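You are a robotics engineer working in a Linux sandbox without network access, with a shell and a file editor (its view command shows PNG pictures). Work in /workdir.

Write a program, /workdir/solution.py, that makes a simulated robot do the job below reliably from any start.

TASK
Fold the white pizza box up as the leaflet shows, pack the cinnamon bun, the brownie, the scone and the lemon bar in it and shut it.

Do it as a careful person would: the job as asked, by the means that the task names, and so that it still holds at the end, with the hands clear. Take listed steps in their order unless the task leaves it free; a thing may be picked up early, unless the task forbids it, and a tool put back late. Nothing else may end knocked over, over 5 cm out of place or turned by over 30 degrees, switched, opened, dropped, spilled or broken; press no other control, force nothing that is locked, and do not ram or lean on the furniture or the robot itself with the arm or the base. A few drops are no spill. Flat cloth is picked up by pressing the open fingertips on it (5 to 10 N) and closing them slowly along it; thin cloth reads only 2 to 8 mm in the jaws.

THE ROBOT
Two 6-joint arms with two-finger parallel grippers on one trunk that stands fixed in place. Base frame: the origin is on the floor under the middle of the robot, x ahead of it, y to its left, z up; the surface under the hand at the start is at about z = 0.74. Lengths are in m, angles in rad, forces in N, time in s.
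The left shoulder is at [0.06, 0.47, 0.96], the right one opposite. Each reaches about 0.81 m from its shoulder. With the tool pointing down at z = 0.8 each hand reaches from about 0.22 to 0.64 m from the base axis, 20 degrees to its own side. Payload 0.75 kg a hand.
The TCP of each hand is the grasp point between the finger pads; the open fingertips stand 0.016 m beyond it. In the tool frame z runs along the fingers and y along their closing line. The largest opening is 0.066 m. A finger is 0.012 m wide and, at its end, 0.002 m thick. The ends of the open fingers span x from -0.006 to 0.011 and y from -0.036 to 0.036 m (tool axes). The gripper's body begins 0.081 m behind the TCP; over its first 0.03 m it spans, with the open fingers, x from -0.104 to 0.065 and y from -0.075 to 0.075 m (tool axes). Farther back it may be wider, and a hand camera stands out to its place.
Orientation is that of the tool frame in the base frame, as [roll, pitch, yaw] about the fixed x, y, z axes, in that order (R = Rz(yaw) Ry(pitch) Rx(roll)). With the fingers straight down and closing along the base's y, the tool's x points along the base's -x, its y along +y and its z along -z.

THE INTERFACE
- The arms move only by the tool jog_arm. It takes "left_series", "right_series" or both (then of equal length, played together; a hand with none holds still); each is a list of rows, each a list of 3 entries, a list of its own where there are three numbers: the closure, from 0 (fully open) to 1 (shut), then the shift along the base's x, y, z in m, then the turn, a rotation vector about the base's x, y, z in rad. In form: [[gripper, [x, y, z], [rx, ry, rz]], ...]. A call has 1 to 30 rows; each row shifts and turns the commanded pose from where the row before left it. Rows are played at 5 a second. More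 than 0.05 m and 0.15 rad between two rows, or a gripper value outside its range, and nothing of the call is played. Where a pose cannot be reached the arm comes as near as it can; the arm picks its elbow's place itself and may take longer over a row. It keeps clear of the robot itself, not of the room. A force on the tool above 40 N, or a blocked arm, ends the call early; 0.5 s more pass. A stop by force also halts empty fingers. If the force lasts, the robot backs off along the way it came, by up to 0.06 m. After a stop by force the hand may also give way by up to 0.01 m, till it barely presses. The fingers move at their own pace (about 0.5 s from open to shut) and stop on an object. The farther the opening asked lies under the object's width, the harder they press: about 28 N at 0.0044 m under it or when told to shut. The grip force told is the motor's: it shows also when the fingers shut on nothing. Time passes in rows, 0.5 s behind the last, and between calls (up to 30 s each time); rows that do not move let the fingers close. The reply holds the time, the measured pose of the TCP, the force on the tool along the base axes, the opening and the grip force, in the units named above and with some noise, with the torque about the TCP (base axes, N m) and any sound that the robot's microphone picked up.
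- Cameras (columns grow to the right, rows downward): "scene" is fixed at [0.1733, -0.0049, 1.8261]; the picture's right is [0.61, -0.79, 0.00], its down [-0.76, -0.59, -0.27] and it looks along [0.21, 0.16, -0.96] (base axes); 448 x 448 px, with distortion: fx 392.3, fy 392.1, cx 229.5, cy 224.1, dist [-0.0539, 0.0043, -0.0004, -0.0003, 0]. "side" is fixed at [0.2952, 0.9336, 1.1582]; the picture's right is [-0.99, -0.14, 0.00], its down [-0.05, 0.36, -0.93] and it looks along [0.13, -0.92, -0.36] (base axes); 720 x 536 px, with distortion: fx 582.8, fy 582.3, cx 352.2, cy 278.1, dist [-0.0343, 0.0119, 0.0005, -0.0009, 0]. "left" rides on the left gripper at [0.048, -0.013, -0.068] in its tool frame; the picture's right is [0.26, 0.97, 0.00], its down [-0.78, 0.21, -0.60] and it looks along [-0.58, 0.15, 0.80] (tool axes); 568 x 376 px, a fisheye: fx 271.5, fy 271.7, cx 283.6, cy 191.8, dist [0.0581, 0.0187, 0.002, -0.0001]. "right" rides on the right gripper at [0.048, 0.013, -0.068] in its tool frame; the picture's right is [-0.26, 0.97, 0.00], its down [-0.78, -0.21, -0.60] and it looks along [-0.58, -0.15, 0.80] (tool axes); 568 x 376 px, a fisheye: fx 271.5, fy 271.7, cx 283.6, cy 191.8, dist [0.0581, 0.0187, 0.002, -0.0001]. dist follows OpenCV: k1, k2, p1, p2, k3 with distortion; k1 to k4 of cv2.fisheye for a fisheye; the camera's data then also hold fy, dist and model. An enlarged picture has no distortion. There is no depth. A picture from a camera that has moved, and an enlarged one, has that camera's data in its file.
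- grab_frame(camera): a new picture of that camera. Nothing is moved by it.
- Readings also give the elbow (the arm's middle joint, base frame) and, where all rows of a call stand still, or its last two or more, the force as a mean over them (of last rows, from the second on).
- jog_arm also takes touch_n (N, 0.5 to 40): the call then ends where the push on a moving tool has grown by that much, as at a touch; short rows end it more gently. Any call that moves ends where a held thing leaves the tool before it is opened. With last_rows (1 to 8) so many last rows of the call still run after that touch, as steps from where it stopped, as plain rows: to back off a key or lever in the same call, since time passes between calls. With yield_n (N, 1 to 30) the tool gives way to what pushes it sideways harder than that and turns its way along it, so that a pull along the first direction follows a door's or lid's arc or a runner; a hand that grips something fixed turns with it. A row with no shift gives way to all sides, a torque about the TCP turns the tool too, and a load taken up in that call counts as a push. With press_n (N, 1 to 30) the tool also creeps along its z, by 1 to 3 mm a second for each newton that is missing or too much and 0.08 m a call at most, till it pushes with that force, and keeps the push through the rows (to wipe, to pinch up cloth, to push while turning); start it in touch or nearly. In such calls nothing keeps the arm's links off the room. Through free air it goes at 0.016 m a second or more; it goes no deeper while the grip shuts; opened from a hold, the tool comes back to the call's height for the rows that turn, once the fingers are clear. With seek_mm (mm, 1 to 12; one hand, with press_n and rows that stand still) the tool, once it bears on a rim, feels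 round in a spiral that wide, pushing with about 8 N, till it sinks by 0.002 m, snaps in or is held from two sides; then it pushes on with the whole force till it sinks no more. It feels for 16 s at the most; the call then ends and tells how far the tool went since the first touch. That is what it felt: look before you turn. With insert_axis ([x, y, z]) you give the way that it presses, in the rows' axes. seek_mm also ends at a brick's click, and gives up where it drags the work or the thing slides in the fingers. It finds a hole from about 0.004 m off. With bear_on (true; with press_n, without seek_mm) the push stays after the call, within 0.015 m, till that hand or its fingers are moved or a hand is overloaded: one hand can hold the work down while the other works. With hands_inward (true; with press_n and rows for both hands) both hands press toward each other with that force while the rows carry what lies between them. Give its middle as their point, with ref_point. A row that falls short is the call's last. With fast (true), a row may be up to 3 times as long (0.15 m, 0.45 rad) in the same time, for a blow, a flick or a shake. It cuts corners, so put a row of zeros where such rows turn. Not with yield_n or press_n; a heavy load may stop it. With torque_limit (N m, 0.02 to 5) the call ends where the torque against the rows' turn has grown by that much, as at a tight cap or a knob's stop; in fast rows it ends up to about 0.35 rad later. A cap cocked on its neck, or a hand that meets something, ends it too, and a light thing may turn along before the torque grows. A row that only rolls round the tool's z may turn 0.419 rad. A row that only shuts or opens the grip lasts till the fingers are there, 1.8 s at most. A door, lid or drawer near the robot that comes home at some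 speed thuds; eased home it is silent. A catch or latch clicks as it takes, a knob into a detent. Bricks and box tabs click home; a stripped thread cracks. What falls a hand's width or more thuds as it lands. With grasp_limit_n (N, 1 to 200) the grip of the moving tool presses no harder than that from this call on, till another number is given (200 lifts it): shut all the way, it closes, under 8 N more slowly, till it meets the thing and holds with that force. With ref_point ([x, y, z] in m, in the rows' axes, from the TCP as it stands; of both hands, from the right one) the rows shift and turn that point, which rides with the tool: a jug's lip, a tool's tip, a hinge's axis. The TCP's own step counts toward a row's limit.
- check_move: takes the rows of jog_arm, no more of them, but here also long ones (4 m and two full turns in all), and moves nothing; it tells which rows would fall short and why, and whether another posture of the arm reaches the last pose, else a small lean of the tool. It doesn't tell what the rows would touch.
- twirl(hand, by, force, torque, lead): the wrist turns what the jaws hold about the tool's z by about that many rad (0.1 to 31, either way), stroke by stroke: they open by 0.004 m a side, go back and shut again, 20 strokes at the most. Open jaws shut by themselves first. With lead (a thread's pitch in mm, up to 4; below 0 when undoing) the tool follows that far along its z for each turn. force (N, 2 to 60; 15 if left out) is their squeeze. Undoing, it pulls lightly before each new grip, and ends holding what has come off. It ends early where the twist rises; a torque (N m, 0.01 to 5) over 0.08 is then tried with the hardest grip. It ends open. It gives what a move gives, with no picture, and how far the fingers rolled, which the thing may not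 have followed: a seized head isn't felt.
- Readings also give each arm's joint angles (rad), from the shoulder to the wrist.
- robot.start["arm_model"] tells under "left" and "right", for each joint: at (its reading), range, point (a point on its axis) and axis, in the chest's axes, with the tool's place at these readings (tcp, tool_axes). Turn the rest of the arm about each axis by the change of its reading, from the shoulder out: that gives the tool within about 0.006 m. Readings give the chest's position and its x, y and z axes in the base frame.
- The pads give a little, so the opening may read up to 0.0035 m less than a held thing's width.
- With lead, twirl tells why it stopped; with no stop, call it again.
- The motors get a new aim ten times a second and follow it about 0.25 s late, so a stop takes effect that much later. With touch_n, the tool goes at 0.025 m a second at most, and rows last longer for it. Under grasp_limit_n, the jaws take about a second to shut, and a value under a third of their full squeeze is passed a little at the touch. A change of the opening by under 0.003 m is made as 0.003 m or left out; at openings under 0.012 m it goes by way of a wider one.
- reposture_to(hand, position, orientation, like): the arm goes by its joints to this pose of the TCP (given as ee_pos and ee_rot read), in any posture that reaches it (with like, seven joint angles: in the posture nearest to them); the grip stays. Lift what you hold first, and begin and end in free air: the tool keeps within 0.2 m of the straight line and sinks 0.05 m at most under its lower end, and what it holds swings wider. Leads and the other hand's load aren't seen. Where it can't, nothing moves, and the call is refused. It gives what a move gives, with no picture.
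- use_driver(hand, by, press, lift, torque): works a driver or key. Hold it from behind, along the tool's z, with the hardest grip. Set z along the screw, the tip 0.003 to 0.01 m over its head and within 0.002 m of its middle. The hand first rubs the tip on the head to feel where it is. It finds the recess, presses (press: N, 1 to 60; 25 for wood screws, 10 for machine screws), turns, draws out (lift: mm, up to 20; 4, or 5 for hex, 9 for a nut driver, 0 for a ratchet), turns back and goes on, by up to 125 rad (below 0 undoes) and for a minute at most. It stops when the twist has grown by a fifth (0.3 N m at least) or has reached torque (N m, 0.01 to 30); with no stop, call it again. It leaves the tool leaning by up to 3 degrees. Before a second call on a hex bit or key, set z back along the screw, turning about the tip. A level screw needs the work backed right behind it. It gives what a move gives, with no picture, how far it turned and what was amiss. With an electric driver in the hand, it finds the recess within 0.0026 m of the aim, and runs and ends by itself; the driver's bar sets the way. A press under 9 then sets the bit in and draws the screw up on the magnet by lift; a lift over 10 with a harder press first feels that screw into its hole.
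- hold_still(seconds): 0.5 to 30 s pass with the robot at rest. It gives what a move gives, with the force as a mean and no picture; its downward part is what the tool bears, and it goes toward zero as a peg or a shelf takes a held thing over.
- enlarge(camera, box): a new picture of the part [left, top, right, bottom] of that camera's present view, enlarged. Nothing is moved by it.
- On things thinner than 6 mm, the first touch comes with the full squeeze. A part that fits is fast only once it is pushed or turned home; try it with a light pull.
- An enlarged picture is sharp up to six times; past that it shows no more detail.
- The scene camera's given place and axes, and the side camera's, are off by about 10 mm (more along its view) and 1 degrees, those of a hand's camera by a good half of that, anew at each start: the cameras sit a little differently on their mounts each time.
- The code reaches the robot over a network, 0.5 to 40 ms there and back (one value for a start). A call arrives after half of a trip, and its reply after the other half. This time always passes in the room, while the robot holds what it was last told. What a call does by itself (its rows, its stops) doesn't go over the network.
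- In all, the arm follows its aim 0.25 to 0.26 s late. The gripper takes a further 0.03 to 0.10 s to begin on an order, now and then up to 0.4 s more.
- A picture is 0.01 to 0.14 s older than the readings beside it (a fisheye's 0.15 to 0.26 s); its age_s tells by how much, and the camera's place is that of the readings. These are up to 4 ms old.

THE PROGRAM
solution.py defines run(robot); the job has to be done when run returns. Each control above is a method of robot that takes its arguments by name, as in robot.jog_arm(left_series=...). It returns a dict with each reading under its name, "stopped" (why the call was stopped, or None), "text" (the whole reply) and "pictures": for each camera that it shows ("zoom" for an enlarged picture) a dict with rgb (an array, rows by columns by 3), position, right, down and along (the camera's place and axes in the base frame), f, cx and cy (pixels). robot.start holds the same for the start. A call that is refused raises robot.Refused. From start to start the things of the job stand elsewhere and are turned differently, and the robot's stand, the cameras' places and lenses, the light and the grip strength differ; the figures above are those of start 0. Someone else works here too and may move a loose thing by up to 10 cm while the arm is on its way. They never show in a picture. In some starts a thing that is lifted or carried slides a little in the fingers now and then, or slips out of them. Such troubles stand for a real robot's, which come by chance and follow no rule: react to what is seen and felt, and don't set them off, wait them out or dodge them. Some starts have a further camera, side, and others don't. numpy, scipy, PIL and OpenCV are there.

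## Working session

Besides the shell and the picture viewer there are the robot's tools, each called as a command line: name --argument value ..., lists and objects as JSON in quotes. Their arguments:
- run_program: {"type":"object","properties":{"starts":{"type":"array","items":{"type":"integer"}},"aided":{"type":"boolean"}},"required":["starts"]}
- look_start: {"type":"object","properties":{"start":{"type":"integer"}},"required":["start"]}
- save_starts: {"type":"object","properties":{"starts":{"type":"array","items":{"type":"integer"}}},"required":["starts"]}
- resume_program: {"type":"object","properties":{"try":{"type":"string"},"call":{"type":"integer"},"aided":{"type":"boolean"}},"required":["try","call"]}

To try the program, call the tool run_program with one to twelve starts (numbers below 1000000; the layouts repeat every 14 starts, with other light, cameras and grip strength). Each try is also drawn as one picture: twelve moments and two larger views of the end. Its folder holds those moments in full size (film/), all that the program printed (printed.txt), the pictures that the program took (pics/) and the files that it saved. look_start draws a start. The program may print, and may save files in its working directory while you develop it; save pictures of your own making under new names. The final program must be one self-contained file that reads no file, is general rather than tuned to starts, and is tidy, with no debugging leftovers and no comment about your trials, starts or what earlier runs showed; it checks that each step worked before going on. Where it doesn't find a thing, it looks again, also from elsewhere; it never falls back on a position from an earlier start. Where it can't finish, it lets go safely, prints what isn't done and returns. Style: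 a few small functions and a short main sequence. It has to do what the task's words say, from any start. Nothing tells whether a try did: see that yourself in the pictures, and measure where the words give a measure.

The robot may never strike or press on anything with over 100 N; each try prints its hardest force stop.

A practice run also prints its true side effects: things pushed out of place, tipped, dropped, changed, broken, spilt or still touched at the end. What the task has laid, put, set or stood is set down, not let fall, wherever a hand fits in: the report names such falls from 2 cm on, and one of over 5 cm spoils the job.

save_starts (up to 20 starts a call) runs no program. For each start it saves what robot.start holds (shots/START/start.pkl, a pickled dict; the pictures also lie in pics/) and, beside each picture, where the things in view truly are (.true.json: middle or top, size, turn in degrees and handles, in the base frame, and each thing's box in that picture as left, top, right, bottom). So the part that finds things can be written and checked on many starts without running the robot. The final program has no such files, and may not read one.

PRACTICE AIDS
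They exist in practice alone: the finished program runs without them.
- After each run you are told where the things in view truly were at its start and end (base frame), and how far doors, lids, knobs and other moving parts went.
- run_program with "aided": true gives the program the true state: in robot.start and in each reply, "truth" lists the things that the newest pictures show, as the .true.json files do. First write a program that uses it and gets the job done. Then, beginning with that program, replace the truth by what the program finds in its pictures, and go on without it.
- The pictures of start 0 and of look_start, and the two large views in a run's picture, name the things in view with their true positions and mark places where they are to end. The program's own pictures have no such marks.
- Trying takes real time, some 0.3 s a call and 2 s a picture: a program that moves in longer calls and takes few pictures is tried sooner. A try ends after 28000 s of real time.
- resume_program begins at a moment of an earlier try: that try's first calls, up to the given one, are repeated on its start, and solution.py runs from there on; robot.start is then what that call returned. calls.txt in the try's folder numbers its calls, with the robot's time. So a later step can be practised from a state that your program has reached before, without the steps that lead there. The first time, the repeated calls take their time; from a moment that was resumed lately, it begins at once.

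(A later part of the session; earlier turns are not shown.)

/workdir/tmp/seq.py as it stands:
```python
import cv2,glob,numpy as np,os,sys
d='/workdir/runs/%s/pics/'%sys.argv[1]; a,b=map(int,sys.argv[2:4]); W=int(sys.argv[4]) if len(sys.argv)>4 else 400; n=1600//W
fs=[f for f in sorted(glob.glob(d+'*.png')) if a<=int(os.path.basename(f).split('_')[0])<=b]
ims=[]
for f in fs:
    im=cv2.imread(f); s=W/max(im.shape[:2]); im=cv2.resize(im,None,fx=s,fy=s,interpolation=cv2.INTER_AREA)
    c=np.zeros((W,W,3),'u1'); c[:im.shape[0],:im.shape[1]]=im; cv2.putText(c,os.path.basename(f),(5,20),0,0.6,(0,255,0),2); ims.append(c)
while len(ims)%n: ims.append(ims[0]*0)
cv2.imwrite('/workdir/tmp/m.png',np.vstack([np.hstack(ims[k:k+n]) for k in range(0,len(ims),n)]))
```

View /workdir/tmp/m.png

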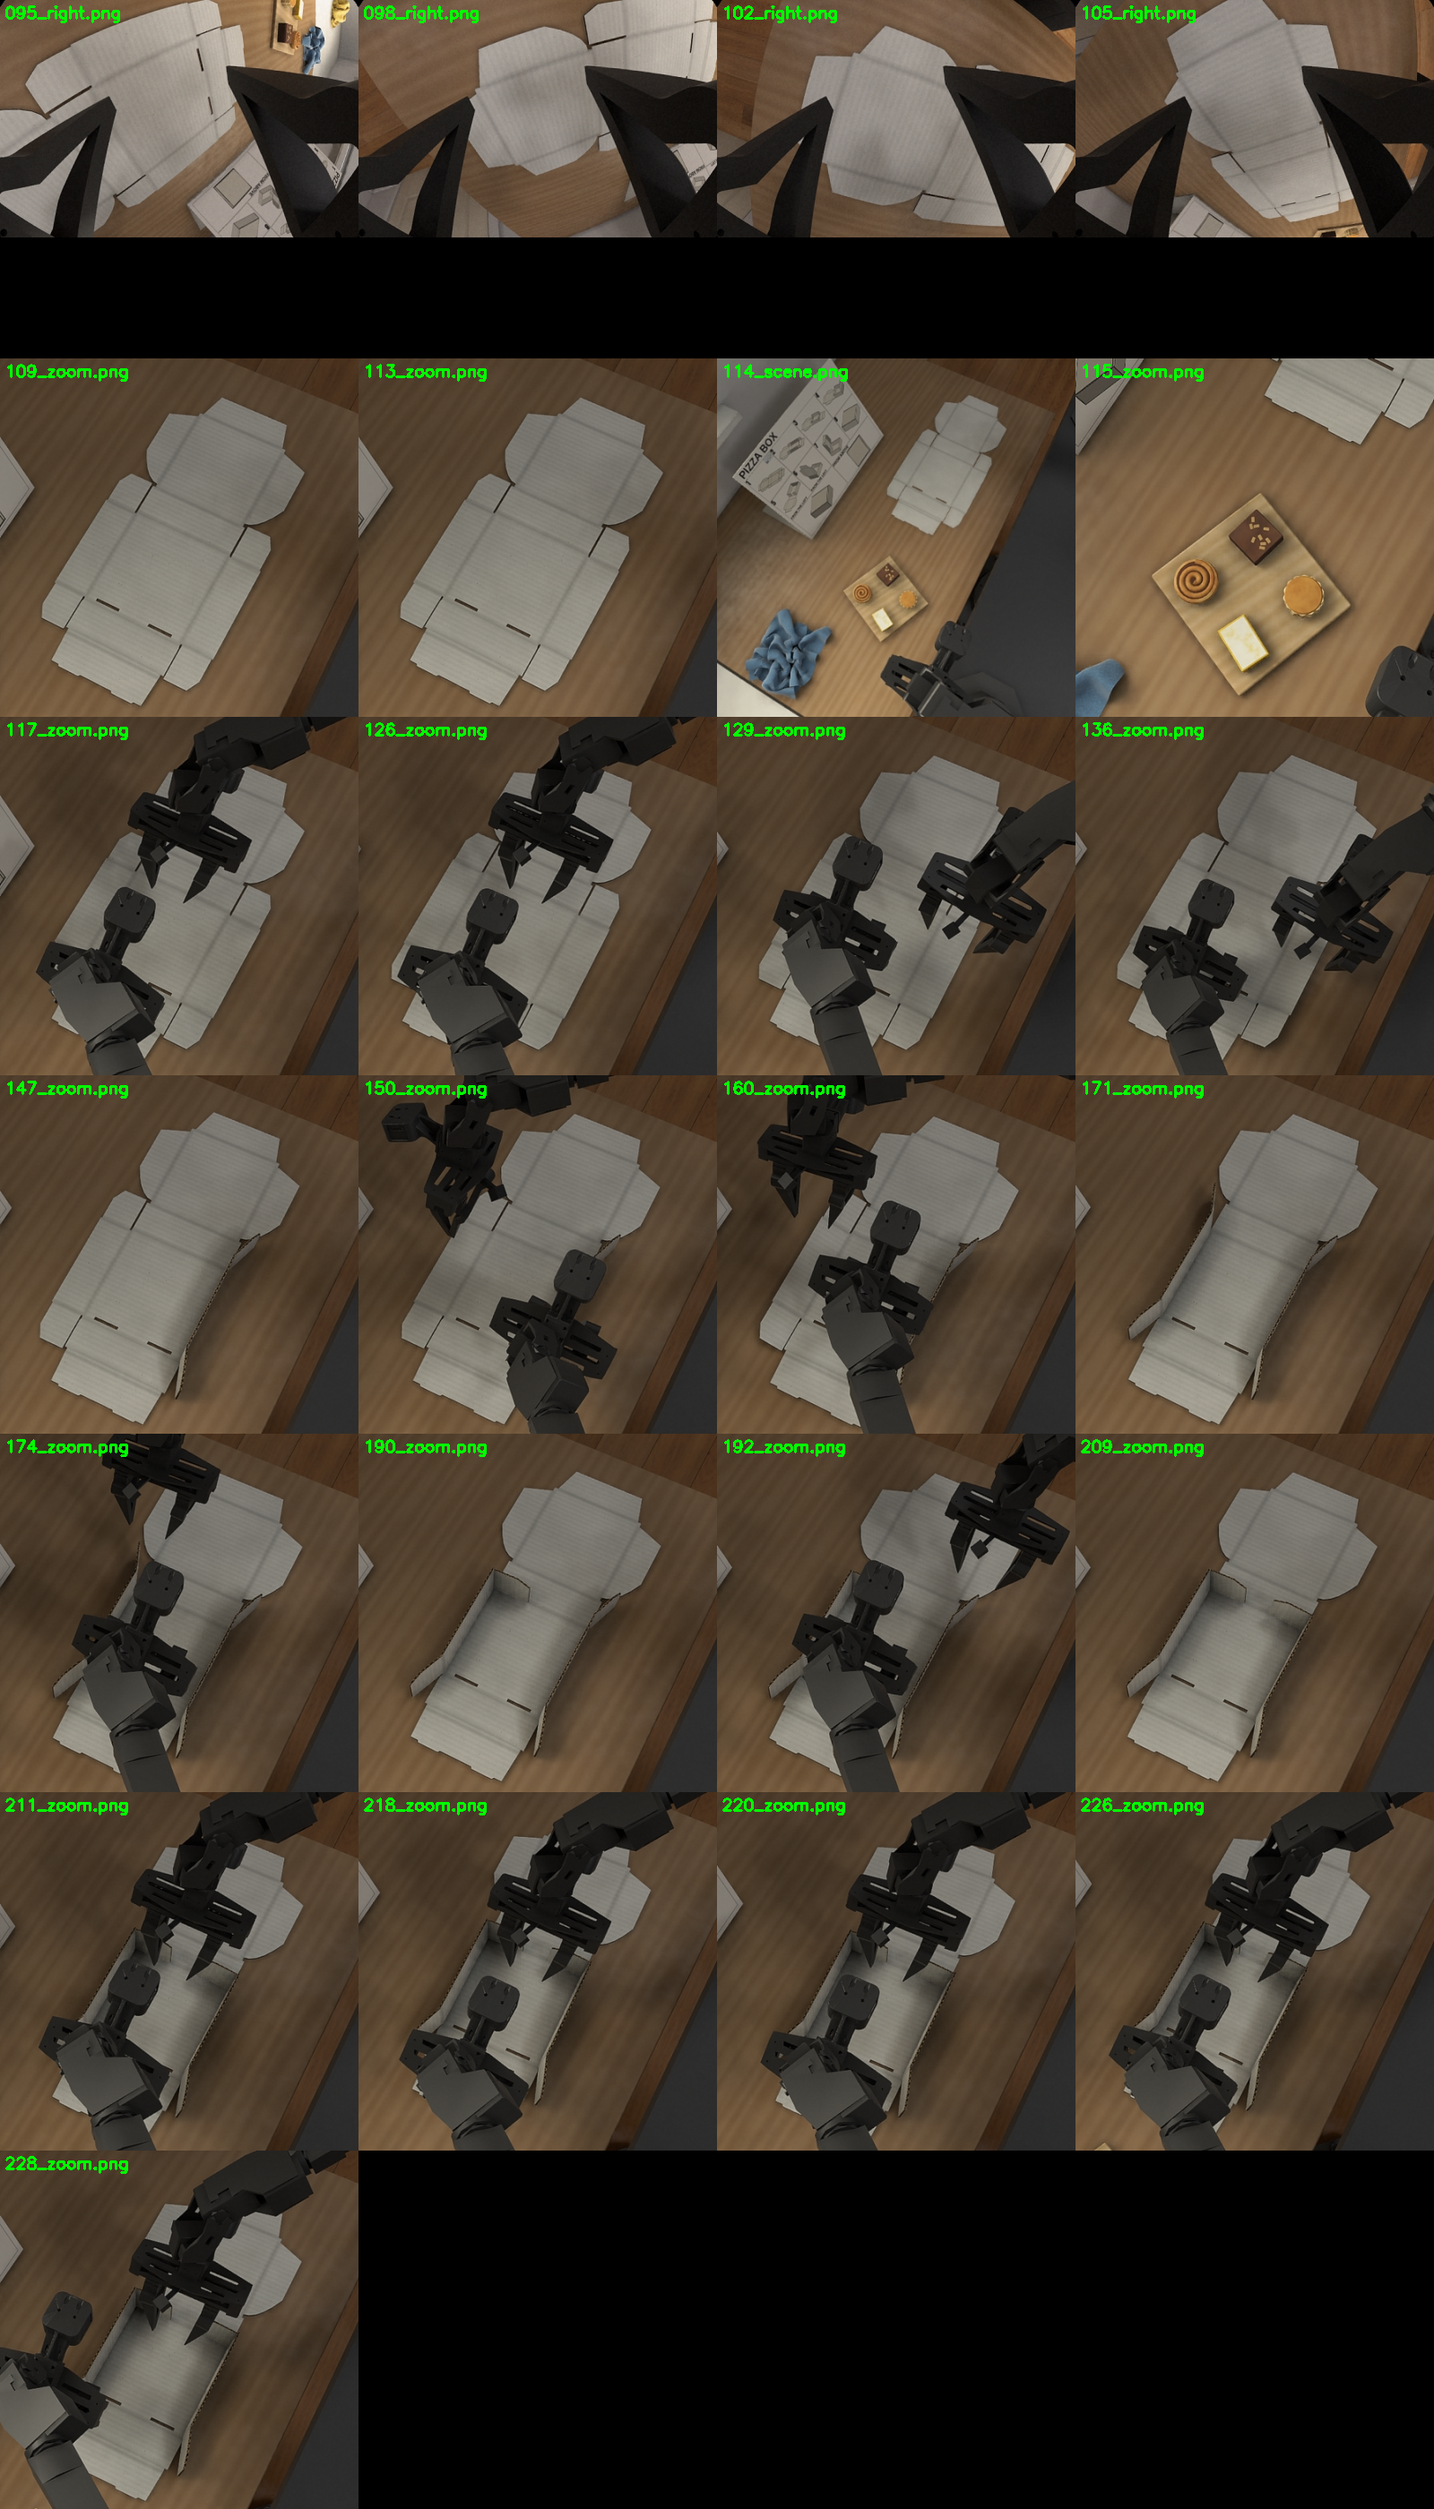

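```bash
cd /workdir; python3 tmp/seq.py 078_start167 240 400 400
```

```text
(no output)
```

View /workdir/tmp/m.png

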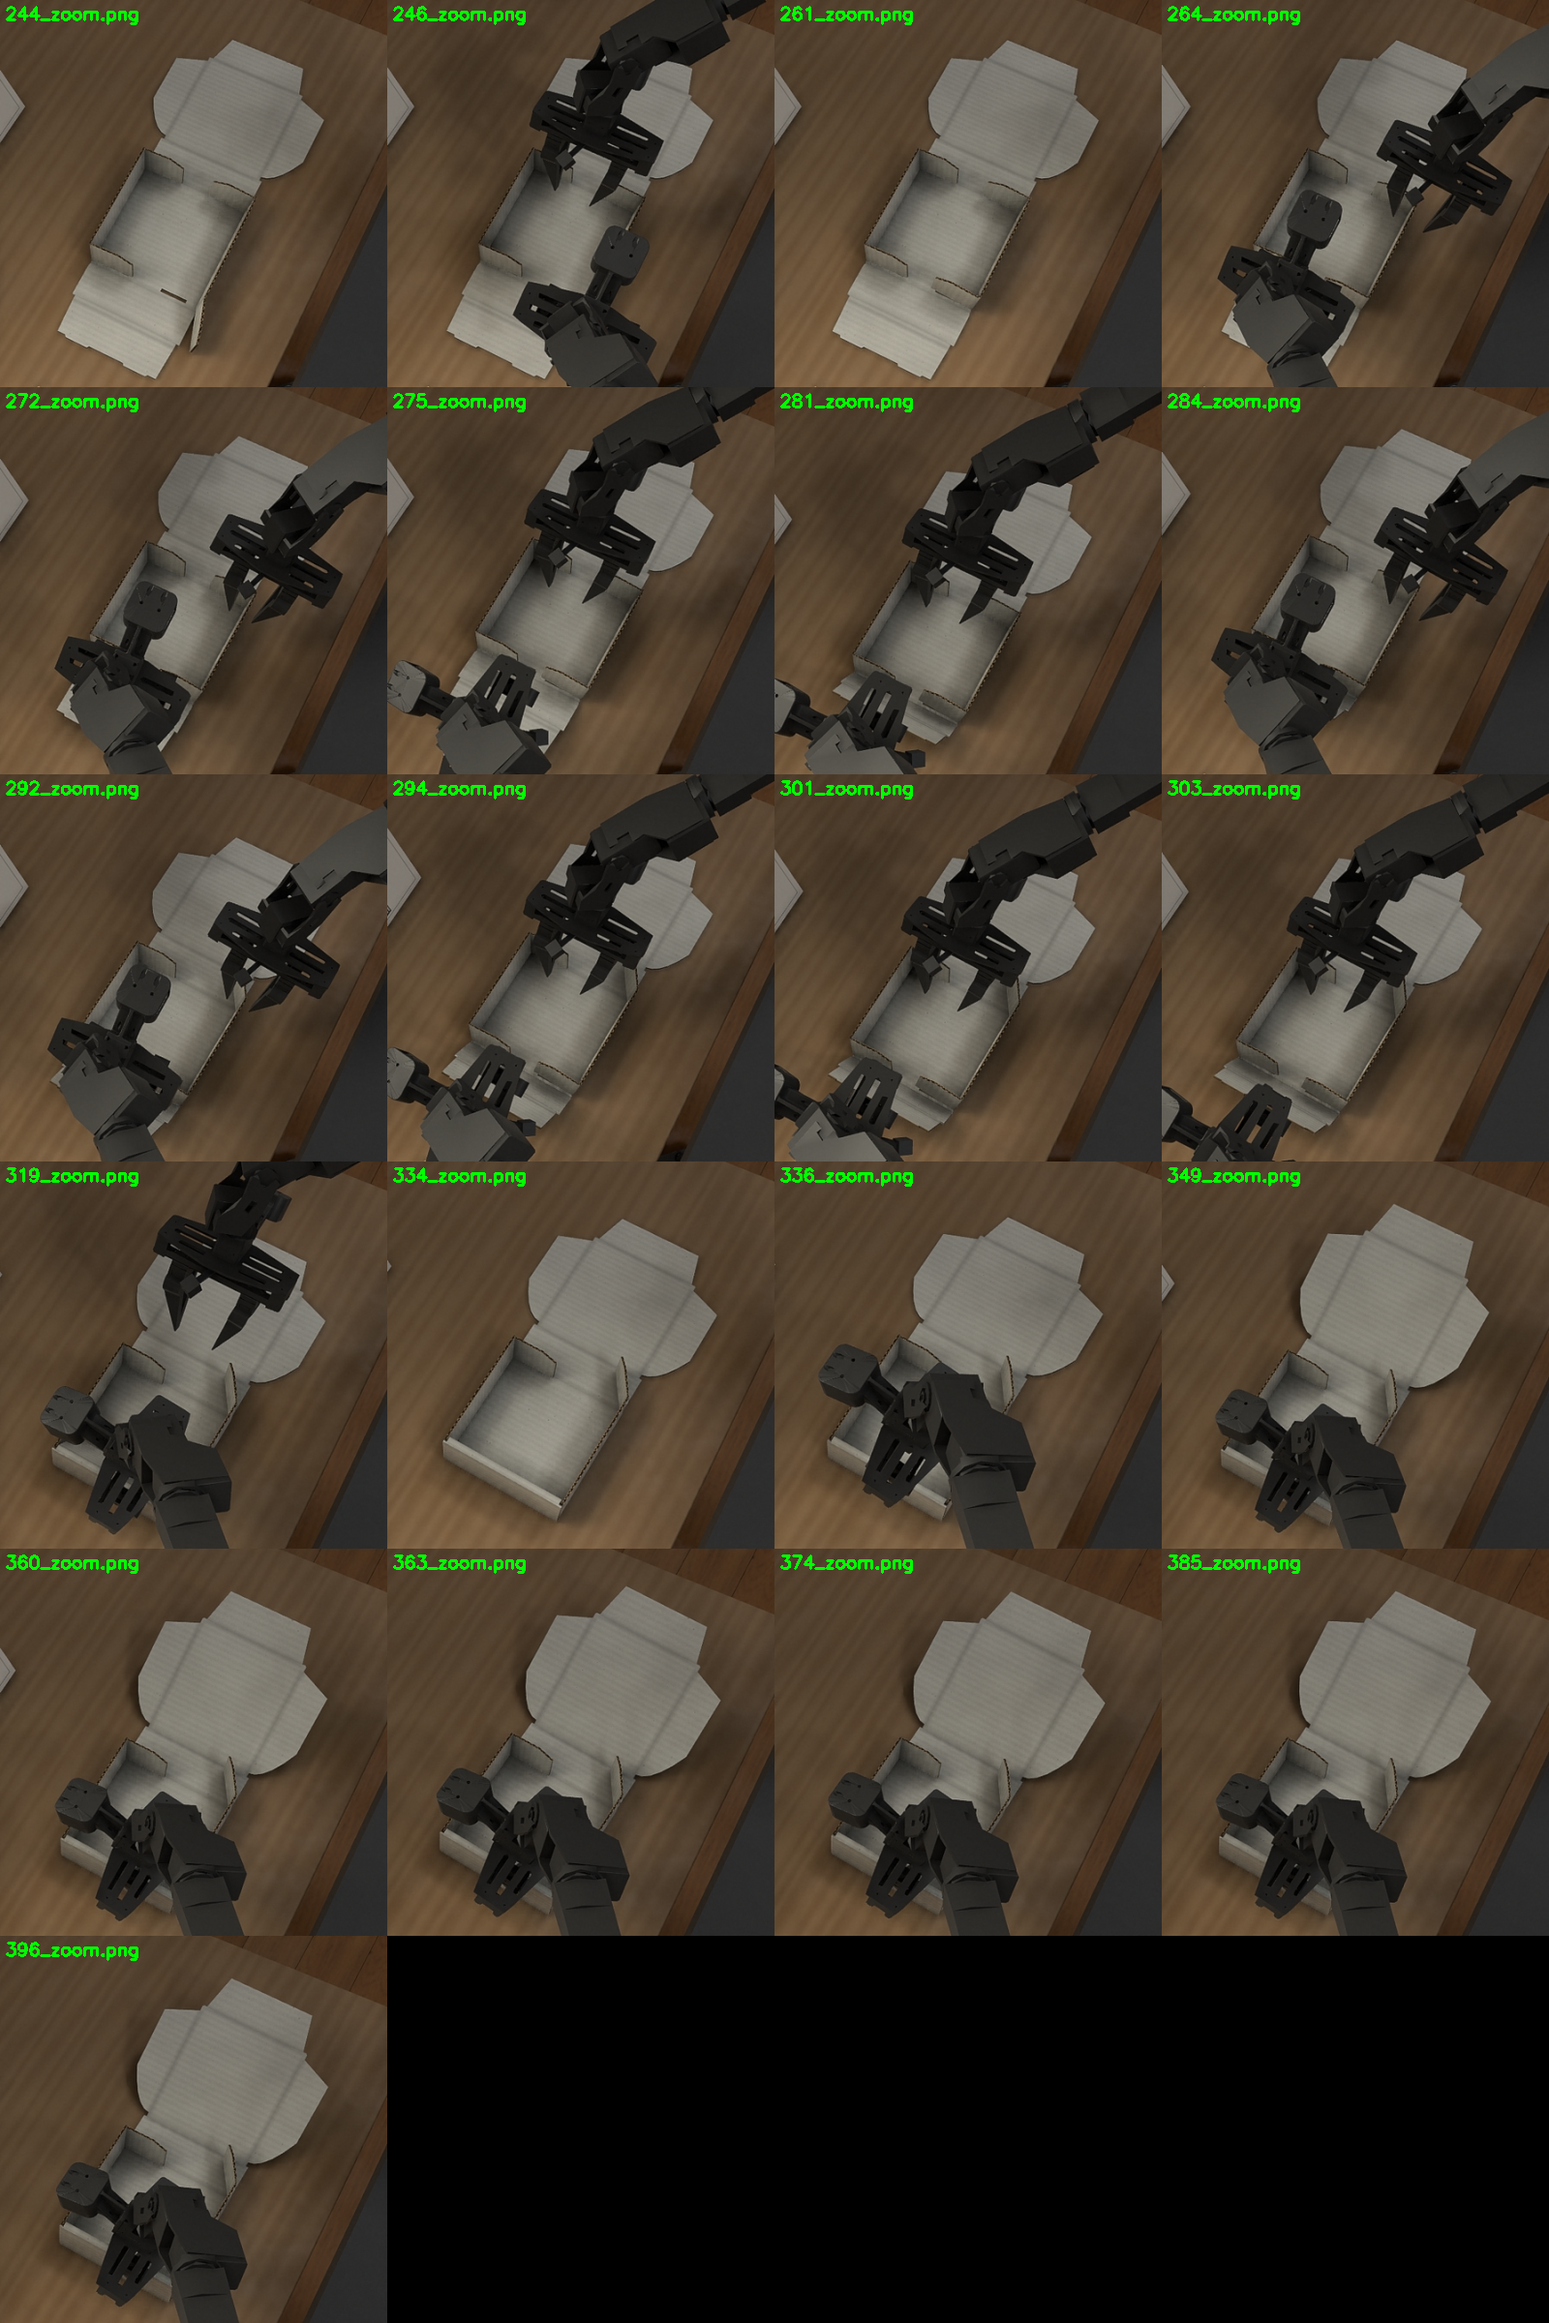

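```bash
cd /workdir; cat src/c_vision.py | head -260; sed -n 270,305p runs/078_start167/calls.txt | cut -c1-220
```

```text
# ---------------------------------------------------------------- vision

def blurred(image, sigma):
    return cv2.GaussianBlur(image.astype('f4'), (0, 0), sigma)


def patch(size):
    return np.ones((int(size), int(size)), 'u1')


def sample(image, pixels):
    pixels = np.clip(pixels, -1e4, 1e4).astype('f4')
    return cv2.remap(image, pixels[..., 0], pixels[..., 1], cv2.INTER_LINEAR)


class View:
    """A picture and its camera. `card` is 1 on white card, -1 on anything coloured and 0 on the dark robot."""

    def __init__(self, picture):
        self.lens = picture
        self.eye = 1000 * np.array(picture['position'])
        self.axes = Rotation.from_matrix(np.c_[picture['right'], picture['down'], picture['along']]).as_matrix()
        self.rgb = blurred(picture['rgb'], 0.7) + 6
        blue = self.rgb[..., 2]
        warmth = np.log(self.rgb[..., 0] / blue)
        palest_wood = max(0.3, np.percentile(warmth, 4) + 0.27)
        wood = (warmth > palest_wood) & (warmth < palest_wood + 0.47)
        wood |= not wood.any()
        self.warmth = warmth - np.median(warmth[wood])
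        card = np.clip(np.minimum(-0.24 - self.warmth, self.warmth + 0.95) / 0.1, -1, 1)
        self.card = np.minimum(card, np.clip((blue / np.median(blue[wood]) - 1.0) / 0.25, 0, 1))

    def project(self, points, error=np.zeros(6)):
        x, y, z = np.moveaxis((points - self.eye - error[:3]) @ turn(error[3:]) @ self.axes, -1, 0)
        lens, k, off = self.lens, self.lens.get('dist'), np.hypot(x, y) + 1e-9
        if lens.get('model') == 'fisheye':
            angle = np.arctan2(off, z)
            radius = angle * np.polyval([k[3], k[2], k[1], k[0], 1], np.minimum(angle, 1.3) ** 2)
        else:
            radius = off / np.maximum(z, 1)
            if k is not None:
                radius = radius * np.polyval([k[1], k[0], 1], np.minimum(radius, 1) ** 2)
        return np.stack([lens['cx'] + lens['f'] * radius * x / off,
                         lens['cy'] + lens.get('fy', lens['f']) * radius * y / off], -1)

    def border_in_picture(self, points, outward, reach):
        """Where the card really ends near these border points: pixels, normals and which of them were found."""
        pixels = self.project(points)
        normals = (self.project(points + np.cross(outward, Z)) - pixels)[:, ::-1] * (1, -1)
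        normals *= np.sign(np.sum(normals * (self.project(points + outward) - pixels), 1))[:, None]
        normals /= norm(normals, axis=1)[:, None] + 1e-9
        steps = np.arange(-reach - 3, reach + 3.1, 0.5)
        line = pixels[:, None] + steps[:, None] * normals[:, None]
        card, blue = sample(self.card, line), sample(self.rgb[..., 2], line)
        steps, drop = steps[6:-6], blue[:, 5:-7] - blue[:, 7:-5]
        strength = drop * (card[:, :-12] > 0.5) * (card[:, 12:] < -0.5) * np.exp(-0.5 * (steps / reach) ** 2)
        rows, best = np.arange(len(points)), np.clip(strength.argmax(1), 1, len(steps) - 2)
        before, peak, after = (drop[rows, best + k] for k in (-1, 0, 1))
        offset = steps[best] + np.clip(0.25 * (before - after) / (before - 2 * peak + after - 1e-6), -0.5, 0.5)
        return pixels + offset[:, None] * normals, normals, strength[rows, best] > 3

    def align(self, box, reaches):
        """Correct the camera's place by the flat blank's border. Tells whether enough of that fits."""
        points, outward = box.world(BORDER), BORDER_NORMALS @ box.axes().T
        for reach in reaches:
            pixels, normals, found = self.border_in_picture(points, outward, reach)

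            def misfit(error):
                across = np.sum((self.project(points[found], error) - pixels[found]) * normals[found], 1)
                return np.r_[across, error[:3] * 0.02, error[3:] * 10]

            fit = least_squares(misfit, np.zeros(6), loss='cauchy', f_scale=reach / 6, x_scale=[200] * 3 + [1] * 3,
                                max_nfev=20)
            self.eye, self.axes = self.eye + fit.x[:3], turn(fit.x[3:]) @ self.axes
        fitting = outward[found][np.abs(fit.fun[:-6]) < 1]
        return len(fitting) > max(60, 0.8 * found.sum()) and np.linalg.eigvalsh(fitting.T @ fitting)[1] > 12


class Plan:
    """A square of a level plane as a view shows it, in steps of so many mm: x along the columns, y down the rows."""

    def __init__(self, view, centre, half, step):
        self.view, self.step = view, step
        self.corner = np.array(centre, float) - [half, half, 0]
        y, x = np.mgrid[0:2 * half:step, 0:2 * half:step]
        self.points = self.corner + np.stack([x, y, 0 * x], -1)
        self.pixels = view.project(self.points)
        self.card = self.take(view.card)

    def take(self, image):
        return sample(image, self.pixels)

    def project(self, points):
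        eye = self.view.eye
        rays = points - eye
        return (eye - self.corner + rays * (self.corner[2] - eye[2]) / np.minimum(rays[:, 2:], -5))[:, :2] / self.step

    def draw(self, box):
        """The box's white faces and, in black, its cut edges."""
        image = np.zeros(self.card.shape, 'u1')
        axes, origin, layers = box.axes(), box.world([0, 0, 0]), []
        for name, (rotation, shift) in box.frames().items():
            rotation = axes @ rotation
            under = PANELS[name][3] @ rotation[:, :2].T + axes @ shift + origin
            faces = np.array([under, under + CARD * rotation[:, 2]])
            layers.append((under[:, 2].mean(), name, faces, int(rotation[:, 2] @ (self.view.eye - under[0]) > 0)))
        for _, name, faces, seen in sorted(layers, key=lambda layer: layer[0]):
            faces = np.round(16 * self.project(faces.reshape(-1, 3))).astype('i4').reshape(2, -1, 2)
            strips = np.stack([faces[0], np.roll(faces[0], -1, 0), np.roll(faces[1], -1, 0), faces[1]], 1)
            for k, strip in enumerate(strips):
                cv2.fillConvexPoly(image, strip, 0 if k in CUT_EDGES[name] else 1, cv2.LINE_8, 4)
            cv2.fillPoly(image, [faces[seen]], 1, cv2.LINE_8, 4)
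        return image

    def support(self, box):
        """The area of card that the box explains, less what it wrongly covers."""
        return float(np.vdot(self.draw(box).astype('f4'), self.card)) * self.step ** 2

    def mismatch(self, box):
        """The share of the box's outline along which the picture contradicts it."""
        drawn = blurred(cv2.morphologyEx(self.draw(box), cv2.MORPH_CLOSE, patch(7)), 4 / self.step)
        band = (np.abs(drawn - 0.5) > 0.15) & (np.abs(drawn - 0.5) < 0.45)
        agreement = (np.sign(drawn - 0.5) * self.card)[band]
        return (np.sum(agreement < -0.5) + 30) / (np.sum(np.abs(agreement) > 0.5) + 30)


def search_box(view, box, half, yaws):
    """The box moved to where its outline fits best, within so many mm and among these yaws."""
    plan = Plan(view, [*box.pose[:2], TABLE], half + 400, 5)
    matches, margin = [], half // 5
    for yaw in yaws:
        drawn = plan.draw(box.altered([*box.pose[:2], yaw])).astype('f4')
        pattern = (drawn - 0.8 * cv2.dilate(drawn, patch(9)))[margin:-margin, margin:-margin]
        _, score, _, spot = cv2.minMaxLoc(cv2.matchTemplate(plan.card, pattern, cv2.TM_CCORR))
        matches.append((score, *(box.pose[:2] + 5 * (np.array(spot) - margin)), yaw))
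    return box.altered(max(matches)[1:])


def fit_box(plan, box, ranges, slack=20):
    """Fit the box's pose, and the creases that have a range given, to the plan. What is hidden stays as expected."""
    expected = np.r_[box.pose, [np.clip(box.angle[name], low + 1, high - 1) for name, (low, high) in ranges.items()]]
    bounds = [(value - room, value + room) for value, room in zip(box.pose, (slack, slack, slack / 2))]

    def model(values):
        return box.altered(values[:3], **dict(zip(ranges, values[3:])))

    def cost(values):
        return np.abs(values - expected).sum() - plan.support(model(values))

    best = differential_evolution(cost, bounds + list(ranges.values()), x0=expected, popsize=7, maxiter=40,
                                  mutation=(0.4, 0.9), tol=0, atol=4, seed=0, polish=False).x
    for k, (low, high) in enumerate(ranges.values(), 3):
        best = min([best] + [np.r_[best[:k], angle, best[k + 1:]] for angle in np.arange(low, high, 1.5)], key=cost)
    return model(best)


@dataclass
class Pastry:
    """`seen` is the height of the outline that shows, `period` the turn after which it looks the same,
    `sure` the least score at which it counts as found and `spot` its place in the tray."""
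    name: str
    length: float
    width: float
    seen: float
    period: float
    sure: float
    spot: tuple


PASTRIES = [Pastry('cinnamon bun', 54, 54, 8, 0, 0.62, (-26, -42)),
            Pastry('lemon bar', 56, 38, 17, 180, 0.51, (35, -37)),
            Pastry('brownie', 48, 48, 12, 90, 0.6, (-30, 25)),
            Pastry('scone', 49, 49, 23, 0, 0.7, (30, 27))]


def pastry_patterns(pastry, yaw, step):
    """What the pastry's top looks like: on wood and, for the white lemon bar, on card too."""
    reach = int((pastry.length / 2 + 8) / step)
    y, x = step * np.mgrid[-reach:reach + 1, -reach:reach + 1]
    along, across = x * cos(yaw) + y * sin(yaw), y * cos(yaw) - x * sin(yaw)
    outside = (np.maximum(abs(along) - pastry.length / 2, abs(across) - pastry.width / 2) if pastry.period
               else np.hypot(x, y) - pastry.width / 2 + 2 * (pastry.name == 'scone'))
    top, icing = (np.clip(0.5 - (outside + inset) / step, 0, 1).astype('f4') for inset in (0, 2.5))
    return [top - 2 * icing, top - icing] if pastry.name == 'lemon bar' else [top]


def pastry_cues(plan, pastry):
    """The colour in which the pastry's outline shows best, and how much each spot looks like its middle."""
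    def stands_out(image):
        return (blurred(image, 7 / step) - blurred(image, 35 / step)) / 0.06

    step = plan.step
    red, green, blue = np.moveaxis(np.log(np.maximum(plan.take(plan.view.rgb), 6)), -1, 0)
    yellow = cv2.medianBlur(green - blue, 3)
    cocoa = cv2.morphologyEx(blurred(red - green - 0.6 * yellow, 1), cv2.MORPH_CLOSE, patch(5))
    grain = blurred(np.abs(blurred(green, 1 / step) - blurred(green, 3 / step)), 6 / step) / 0.015
    grain_all_over = cv2.erode(grain, patch(20 / step))
    rimmed = (cv2.dilate(yellow, patch(50 / step)) - blurred(yellow, 7 / step)) / 0.3
    image, likeness = {'cinnamon bun': (yellow, np.minimum(stands_out(yellow), grain_all_over - 1)),
                       'scone': (yellow, np.minimum(stands_out(yellow), 2 - grain)),
                       'brownie': (cocoa, stands_out(cocoa) * 1.1),
                       'lemon bar': (np.minimum(yellow, np.median(yellow) + 0.4), rimmed)}[pastry.name]
    return image, np.clip(likeness, 0, 1)


def find_pastry(view, pastry, centre, half, foot, step=1.5, taken=()):
    """How well the pastry fits (up to 1), its foot's middle and its yaw, if it stands `foot` above the table."""
    plan = Plan(view, [*centre[:2], TABLE + foot + pastry.seen], half + 40, step)
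    image, likeness = pastry_cues(plan, pastry)
    for other in taken:
        likeness[norm(plan.points - other, axis=-1) < 42] = 0
    matches = []
    for yaw in np.arange(0, pastry.period or 1, 5):
        for pattern in pastry_patterns(pastry, yaw, step):
            edge = len(pattern) // 2
            scores = cv2.matchTemplate(image, pattern, cv2.TM_CCOEFF_NORMED) * likeness[edge:-edge, edge:-edge]
            _, score, _, (column, row) = cv2.minMaxLoc(scores)
            matches.append((score, *plan.points[row + edge, column + edge, :2], yaw))
    score, x, y, yaw = max(matches)
    return score, np.array([x, y, TABLE + foot]), yaw


def find_board(view, near):
    """The board within 11 cm of a point, by its edges: it is paler than the table."""
    plan = Plan(view, [*near[:2], TABLE + BOARD], 240, 2)
    green = np.log(np.maximum(plan.take(view.rgb[..., 1]), 6))
    edges = np.clip(green - blurred(green, 4), -0.05, 0.05) / 0.05
    matches = []
    for yaw in np.arange(0, 90, 1.5):
        square = np.abs(Frame([*near[:2], yaw]).local(plan.points[55:-55, 55:-55])[..., :2]).max(-1) < BOARD_HALF
        pattern = square - blurred(square, 4)
        _, score, _, spot = cv2.minMaxLoc(cv2.matchTemplate(edges, pattern / np.abs(pattern).sum(), cv2.TM_CCORR))
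        matches.append((score, *(near[:2] + 2 * (np.array(spot) - 55)), yaw))
    if max(matches)[0] < 0.33:
        raise Failed('the board is not to be seen')
    return Frame(max(matches)[1:])

270 522.5 s jog_arm
271 524.0 s hold_still
272 524.9 s jog_arm
273 526.4 s hold_still
274 529.7 s jog_arm
275 531.4 s jog_arm
276 532.9 s hold_still
277 534.3 s jog_arm
278 534.3 s enlarge
279 536.5 s jog_arm
280 538.0 s hold_still
281 539.1 s jog_arm
282 540.5 s jog_arm
283 543.0 s hold_still
284 543.9 s jog_arm
285 546.5 s hold_still
286 547.6 s jog_arm
287 550.1 s hold_still
288 553.8 s jog_arm
289 558.7 s jog_arm
290 559.5 s reposture_to
291 560.2 s reposture_to
292 560.2 s enlarge
293 566.1 s jog_arm
294 566.1 s enlarge
295 567.9 s jog_arm
296 569.2 s jog_arm
297 570.3 s jog_arm
298 574.2 s jog_arm
299 577.4 s jog_arm
300 578.7 s jog_arm
301 582.2 s jog_arm
302 588.7 s hold_still
303 593.6 s jog_arm
304 597.0 s jog_arm
305 597.7 s reposture_to
```

```bash
cd /workdir; cat src/b_box.py; cat src/d_arms.py | sed -n 1,400p
```

```text
# ---------------------------------------------------------------- the box

CARD = 3.0
NEAR, FAR = -1, 1
FRONT, BACK = 1, -1


def named(kind, side, end=None):
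    return {NEAR: 'near ', FAR: 'far '}[side] + {None: '', FRONT: 'front ', BACK: 'back '}[end] + kind


def blank_panels():
    """Each panel of the flat blank: its parent, its hinge's offset, its outward direction and its outline."""
    def mirrored(*half):
        return np.array([*half, *[(-x, y) for x, y in half[::-1]]])

    panels = {
        'floor': (None, 0, Y, mirrored((76.6, 81.6), (76.6, -81.6))),
        'front': ('floor', 81.6, Y, mirrored((78.1, 132.6), (78.1, 81.6))),
        'rim': ('front', 132.6, Y, mirrored((73.7, 139.4), (73.7, 132.6))),
        'inner': ('rim', 139.4, Y, mirrored((24, 187.9), (27, 190.9), (57, 190.9), (60, 187.9), (70.9, 187.9),
                                            (73.7, 139.4))),
        'back': ('floor', 81.6, -Y, mirrored((76.6, -81.6), (76.6, -132.4))),
        'lid': ('back', 132.4, -Y, mirrored((72.4, -132.4), (72.4, -285))),
        'flap': ('lid', 285, -Y, mirrored((67.7, -285), (55.5, -329.4)))}
    wall = np.array([(76.6, 78.2), (127.6, 78.2), (127.6, -78.2), (76.6, -78.2)])
    ear = np.array([(79.7, 137.5), (115.6, 137.5), (125.7, 117.3), (125.7, 78.2), (79.7, 78.2)])
    wing = np.array([(72.4, -139.3), (80, -141.1), (88.5, -146.4), (96, -154.5), (105.5, -168.3), (115.1, -186.6),
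                     (115.1, -263.3), (72.4, -280.1)])[::-1]
    for side in (NEAR, FAR):
        panels[named('side', side)] = ('floor', 76.6, side * X, (wall * (side, 1))[::side])
        panels[named('wing', side)] = ('lid', 72.2, side * X, (wing * (side, 1))[::-side])
        for end in (FRONT, BACK):
            panels[named('ear', side, end)] = (named('side', side), 78.2, end * Y, (ear * (side, end))[::side * end])
    return panels


PANELS = blank_panels()


def on_blank(point):
    return any(cv2.pointPolygonTest(outline.astype('f4'), tuple(point), False) >= 0 for *_, outline in PANELS.values())


def edges_of(outline):
    """Start, run and outward normal of each edge of an outline."""
    run = np.roll(outline, -1, 0) - outline
    return outline, run, run[:, ::-1] * (-1, 1) / norm(run, axis=1)[:, None]


def blank_border():
    """Points along the upper edge of the flat blank's border, and their outward normals."""
    points, normals = [], []
    for *_, outline in PANELS.values():
        for start, run, normal in zip(*edges_of(outline)):
            length = norm(run)
            for point in [start + run * u / length for u in np.arange(3, length - 2, 4)]:
                if not any(on_blank(point + gap * normal) for gap in (1, 4, 8)):
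                    points.append([*point, CARD])
                    normals.append([*normal, 0])
    return np.array(points), np.array(normals)


BORDER, BORDER_NORMALS = blank_border()
CUT_EDGES = {name: [k for k, (start, run, normal) in enumerate(zip(*edges_of(outline)))
                    if not on_blank(start + run / 2 + 0.8 * normal)] for name, (*_, outline) in PANELS.items()}


class Frame:
    """Where a thing stands on the table: x, y and yaw."""

    def __init__(self, pose):
        self.pose = np.array(pose, float)

    def axes(self):
        return yawed(self.pose[2])

    def world(self, points):
        return np.asarray(points) @ self.axes().T + [*self.pose[:2], TABLE]

    def local(self, points):
        return (points - self.world([0, 0, 0])) @ self.axes()


class Box(Frame):
    """The box: its pose, how far it is tipped over its front edge and how its creases are bent."""

    def __init__(self, pose):
        super().__init__(pose)
        self.tip = 0.0
        self.angle = dict.fromkeys(PANELS, 0.0)

    def altered(self, pose=None, **angles):
        other = Box(self.pose if pose is None else pose)
        other.tip = angles.pop('tip', self.tip)
        other.angle = {**self.angle, **angles}
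        return other

    def axes(self):
        return yawed(self.pose[2]) @ turn(-np.radians(self.tip) * X)

    def world(self, points):
        edge = 83 * Y
        return super().world(points - edge) + yawed(self.pose[2]) @ edge

    def frames(self):
        """For each panel, the rotation and shift that take the flat blank's points into the box's frame."""
        frames = {'floor': (np.eye(3), np.zeros(3))}
        for name, (parent, offset, out, _) in PANELS.items():
            if parent:
                hinge = offset * out + CARD / 2 * Z
                bend = turn(np.radians(self.angle[name]) * np.array([out[1], -out[0], 0]))
                rotation, shift = frames[parent]
                frames[name] = rotation @ bend, rotation @ (hinge - bend @ hinge) + shift
        return frames

    def on(self, panel, point):
        rotation, shift = self.frames()[panel]
        return rotation @ point + shift


# ---------------------------------------------------------------- the arms

HANDS = ('left', 'right')
UPPER_ARM, FOREARM, HAND = np.hypot(59.55, 300), 300, 199.7
CROOK = np.arctan2(59.55, 300)
TOOL_ON_WRIST = turn(np.pi / 2 * Y)
JOINT_RANGE = np.array([[-3.05, -1.815, 0.42, -3.05, -1.83, -3.05], [3.05, 1.2, 3.1, 3.05, 2.199, 3.05]])
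JOINT_FRICTION = np.array([3, 14, 11, 4, 3, 7]) * 1e-3  # rad by which a joint trails
JOINT_STIFFNESS = np.array([80, 220, 200, 65, 100, 30]) * 1e3  # N mm per rad
JOINT_SAG = np.array([0, 2.7, 2.5, 15, 11, 0]) * 1e-6  # rad per N mm of the arm's own weight
FULL_OPENING = 66


def angle_opposite(side, first, second):
    """A triangle's angle from its sides."""
    return np.arccos((first ** 2 + second ** 2 - side ** 2) / (2 * first * second))


@dataclass
class Aim:
    """Where a fingertip (-1 or 1, or 0 for midway between them) is to be, and the force that it is to exert."""
    point: np.ndarray
    axes: np.ndarray
    opening: float = 0
    finger: float = 0
    force: np.ndarray = field(default_factory=lambda: np.zeros(3))

    def lever(self):
        return self.axes @ [4, self.finger * self.opening / 2, 16]

    def tcp(self):
        return self.point - self.lever()

    def toward(self, other, share):
        blend = {name: getattr(self, name) + share * (getattr(other, name) - getattr(self, name))
                 for name in ('point', 'opening', 'finger', 'force')}
        return Aim(axes=turn(share * turn_vector(other.axes @ self.axes.T)) @ self.axes, **blend)

    def steps_to(self, other, speed, spin):
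        """How many steps of a fifth of a second the way takes."""
        return int(np.ceil(max(5 * norm(other.tcp() - self.tcp()) / speed,
                               5 * norm(turn_vector(other.axes @ self.axes.T)) / spin,
                               abs(other.opening - self.opening) / 22, norm(other.force - self.force) / 5, 0.5)))

    def moved(self, shift):
        """The shifted aim, without force."""
        return Aim(self.point + shift, self.axes, self.opening, self.finger)


def aim(box, point, axes, opening=0, finger=0, force=(0, 0, 0)):
    """An aim given in the box's frame. Its height is that of the fingertip's lowest corner."""
    corner = 5.5 * abs(axes[2, 0]) + 1.5 * abs(axes[2, 1])
    return Aim(box.world(point + corner * Z), box.axes() @ axes, opening, finger, yawed(box.pose[2]) @ force)


class Arm:
    """One arm's kinematics. `errors` are its joints' offsets, its shoulder's shift and turn, and its camera's."""

    def __init__(self, name, reply):
        self.name, self.side = name, 1 if name == 'left' else -1
        self.shoulder = np.array([60, 470 * self.side, 960.0])
        self.signs = np.array([-1, 1, 1, -1, 1, -1]) if name == 'left' else np.ones(6)
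        self.errors, self.heading = np.zeros(18), np.zeros(6)
        self.read(reply)
        self.restart(self.joints, self.opening)

    def read(self, reply):
        self.joints = np.delete(reply[self.name + '_joint angles'], 2) * self.signs
        self.opening = 1000 * reply[self.name + '_opening']

    def restart(self, commanded, opening):
        """Go on from where the arm is, with these joint angles as the robot's last command."""
        self.commanded, self.wanted, self.sent = self.chain(commanded)[:2], self.joints, self.joints
        tcp, axes = self.tool(self.joints)
        self.aim = Aim(tcp + axes @ [4, 0, 16], axes, opening)

    def chain(self, joints):
        """The nominal TCP and tool axes, and a point on each joint's axis and its direction."""
        waist = turn(joints[0] * Z)
        elbow = self.shoulder + waist @ turn((joints[1] + CROOK) * Y) @ Z * UPPER_ARM
        forearm = waist @ turn((joints[1] + joints[2] - np.pi / 2) * Y)
        wrist = elbow + forearm[:, 0] * FOREARM
        bent = forearm @ turn(joints[3] * X) @ turn(joints[4] * Y)
        axes = bent @ turn(joints[5] * X) @ TOOL_ON_WRIST
        return (wrist + axes[:, 2] * HAND, axes, np.array([self.shoulder, self.shoulder, elbow, wrist, wrist, wrist]),
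                np.array([Z, waist[:, 1], waist[:, 1], forearm[:, 0], bent[:, 1], bent[:, 0]]))

    def tool(self, joints):
        """The true TCP and tool axes at these readings."""
        tcp, axes, *_ = self.chain(joints + self.errors[:6])
        lean = turn(self.errors[9:12])
        return self.shoulder + self.errors[6:9] + lean @ (tcp - self.shoulder), lean @ axes

    def camera(self, joints, eye, axes):
        """The true place and axes of the hand's camera, from those that are given at these readings."""
        (given_tcp, given, *_), (tcp, true) = self.chain(joints), self.tool(joints)
        return (tcp + true @ (given.T @ (eye - given_tcp) + self.errors[12:15]),
                true @ turn(self.errors[15:]) @ given.T @ axes)

    def solve(self, goal):
        """The joint readings that meet the aim, or None."""
        lean = turn(self.errors[9:12])
        axes = lean.T @ goal.axes
        wrist = lean.T @ (goal.tcp() - self.shoulder - self.errors[6:9]) - axes[:, 2] * HAND
        span = norm(wrist)
        if not 50 < span < UPPER_ARM + FOREARM:
            return None
        waist = np.arctan2(wrist[1], wrist[0])
        lift = np.arccos(wrist[2] / span) - angle_opposite(FOREARM, UPPER_ARM, span) - CROOK
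        elbow = np.pi - angle_opposite(span, UPPER_ARM, FOREARM) + CROOK
        rest = (turn(waist * Z) @ turn((lift + elbow - np.pi / 2) * Y)).T @ axes @ TOOL_ON_WRIST.T
        joints = np.array([waist, lift, elbow, np.arctan2(rest[1, 0], -rest[2, 0]),
                           np.arccos(np.clip(rest[0, 0], -1, 1)), np.arctan2(rest[0, 1], rest[0, 2])]) - self.errors[:6]
        return joints if (joints > JOINT_RANGE[0]).all() and (joints < JOINT_RANGE[1]).all() else None

    def reaches(self, *goals):
        return all(self.solve(goal) is not None for goal in goals)

    def meet(self, goal):
        """The joint readings for the aim, and that aim. If need be, the hand leans a little towards its shoulder."""
        axis = unit(np.cross(goal.axes[:, 2], goal.point - self.shoulder))
        for lean in np.radians(np.arange(0, 10, 0.25)):
            leant = replace(goal, axes=turn(lean * axis) @ goal.axes)
            joints = self.solve(leant)
            if joints is not None:
                return joints, leant
        raise Failed(f'the {self.name} hand cannot reach {goal.point.round()}')

    def give(self, joints, force, torque):
        """How far the joints give way under a load at the TCP, and under the arm's own weight."""
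        tcp, axes, points, lines = self.chain(joints)
        masses = [(points[1] + points[2]) / 2, (points[2] + points[3]) / 2, points[3] + axes @ [-20, 0, 100]]
        weight = sum(np.cross(lines, mass - points)[:, 2] * (np.arange(6) < borne) * newtons
                     for mass, borne, newtons in zip(masses, (2, 4, 6), (7.85, 8.83, 8.34)))
        return (np.cross(lines, tcp - points) @ force + lines @ torque) / JOINT_STIFFNESS, JOINT_SAG * weight

    def command(self, joints, goal):
        """The pose to ask for, so that in spite of friction and sag the arm comes to these joint angles."""
        push, sag = self.give(joints, goal.force, np.cross(goal.lever(), goal.force))
        self.heading = np.clip(self.heading + (joints + push - self.sent) / 0.001, -1, 1)
        self.wanted, self.sent, self.aim = joints, joints + push, goal
        return self.chain(self.sent + sag + JOINT_FRICTION * self.heading)[:2]

    def command_after_stop(self):
        """A stop changes the robot's command to the one that keeps the arm where it is."""
        return self.joints + self.give(self.joints, np.zeros(3), np.zeros(3))[1]

    def lag(self):
        """Where the fingertip is, from where it should be."""
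        tcp, axes = self.tool(self.joints)
        return tcp + replace(self.aim, axes=axes).lever() - self.aim.point

    def aside(self):
        return Aim(np.array([240, 450 * self.side, TABLE + 290]), leaning(6, 0), self.aim.opening)


class Arms:
    """Moves both arms through aims."""

    def __init__(self, robot):
        self.robot = robot
        self.arms = {hand: Arm(hand, robot.start) for hand in HANDS}
        self.left, self.right = self.arms.values()

    def call(self, control, **arguments):
        reply = getattr(self.robot, control)(**arguments)
        if 'left_opening' in reply:
            for arm in self.arms.values():
                arm.read(reply)
        return reply

    def wait(self, seconds):
        self.call('hold_still', seconds=seconds)

    def reposture(self, hand, goal):
        """Go by the robot's own planning; afterwards its command is known exactly."""
        arm = self.arms[hand]
        joints, _ = arm.meet(goal)
        tcp, axes, *_ = arm.chain(joints)
        self.call('reposture_to', hand=hand, position=(tcp / 1000).tolist(),
                  orientation=Rotation.from_matrix(axes).as_euler('xyz').tolist(),
                  like=np.insert(joints * arm.signs, 2, 0).tolist())
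        arm.restart(joints, arm.aim.opening)

    def rows_to(self, poses):
        """The rows that take each hand's command to its next pose."""
        moves = {hand: (tcp - self.arms[hand].commanded[0], turn_vector(axes @ self.arms[hand].commanded[1].T))
                 for hand, (tcp, axes, _) in poses.items()}
        count = 1 + int(max(max(norm(shift) / 49, norm(spin) / 0.147) for shift, spin in moves.values()))
        row = {}
        for hand, (shift, spin) in moves.items():
            *self.arms[hand].commanded, opening = poses[hand]
            row[hand + '_series'] = [float(np.clip(1 - opening / FULL_OPENING, 0, 1)),
                                     (shift / count / 1000).tolist(), (spin / count).tolist()]
        return [row] * count

    def play(self, steps, grip=None, carrying=False):
        """Send the steps. Card that leaves the fingers only interrupts them; any other stop is a failure."""
        poses = [{hand: (*self.arms[hand].command(joints, goal), goal.opening) for hand, (joints, goal) in step.items()}
                 for step in steps]
        while poses:
            rows, done = [], []
            while len(set(done)) < len(poses) and len(rows) < 26:
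                rows += self.rows_to(poses[len(set(done))])
                done += [len(set(done))] * (len(rows) - len(done))
            series = {key: [row[key] for row in rows] for key in rows[0]}
            reply = self.call('jog_arm', **series, **({'grasp_limit_n': grip} if grip else {}))
            if not reply['stopped']:
                poses = poses[done[-1] + 1:]
                continue
            idle = {hand: (*arm.commanded, arm.aim.opening) for hand, arm in self.arms.items()}
            row = re.search(r'row (\d+)', reply['text'])
            self.wait(1)
            for arm in self.arms.values():
                arm.commanded = arm.chain(arm.command_after_stop())[:2]
            if carrying or 'left the tool' not in reply['stopped'] or not row:
                for arm in self.arms.values():
                    arm.restart(arm.command_after_stop(), arm.aim.opening)
                raise Failed(reply['stopped'])
            poses = [{**idle, **pose} for pose in poses[done[min(int(row[1]), len(done)) - 1]:]]

    def go(self, speed=100, spin=0.7, grip=None, carrying=False, **ways):
        """Move the named hands together, straight from aim to aim, at up to these mm/s and rad/s."""
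        ways = {hand: way if isinstance(way, list) else [way] for hand, way in ways.items()}
        steps, starts = [], {hand: self.arms[hand].aim for hand in ways}
        for k in range(max(map(len, ways.values()))):
            ends = {hand: way[min(k, len(way) - 1)] for hand, way in ways.items()}
            count = max(starts[hand].steps_to(ends[hand], speed, spin) for hand in ways)
            for share in np.arange(1, count + 1) / count:
                steps.append({hand: self.arms[hand].meet(starts[hand].toward(ends[hand], share)) for hand in ways})
            starts = ends
        self.play(steps, grip, carrying)

    def swing(self, **goals):
        """Move the named hands through free air, evenly in each joint."""
        ways = {hand: (self.arms[hand].wanted, *self.arms[hand].meet(goal)) for hand, goal in goals.items()}
        count = 2 + int(max(max(np.abs(end - start).max() / 0.12, norm(goal.tcp() - self.arms[hand].aim.tcp()) / 40)
                            for hand, (start, end, goal) in ways.items()))
        self.play([{hand: (start + share * (end - start), goal) for hand, (start, end, goal) in ways.items()}
                   for share in np.arange(1, count + 1) / count])

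    def rise(self, *hands, height=80):
        """Stop pushing and go straight up to at least this height over the table."""
        def way(now):
            return [now.moved(0), now.moved(max(0, TABLE + height - now.point[2]) * Z)]

        self.go(150, **{hand: way(self.arms[hand].aim) for hand in hands})

    def step_aside(self, *hands):
        self.swing(**{hand: self.arms[hand].aside() for hand in hands})
        for hand in hands:
            self.reposture(hand, self.arms[hand].aside())
```

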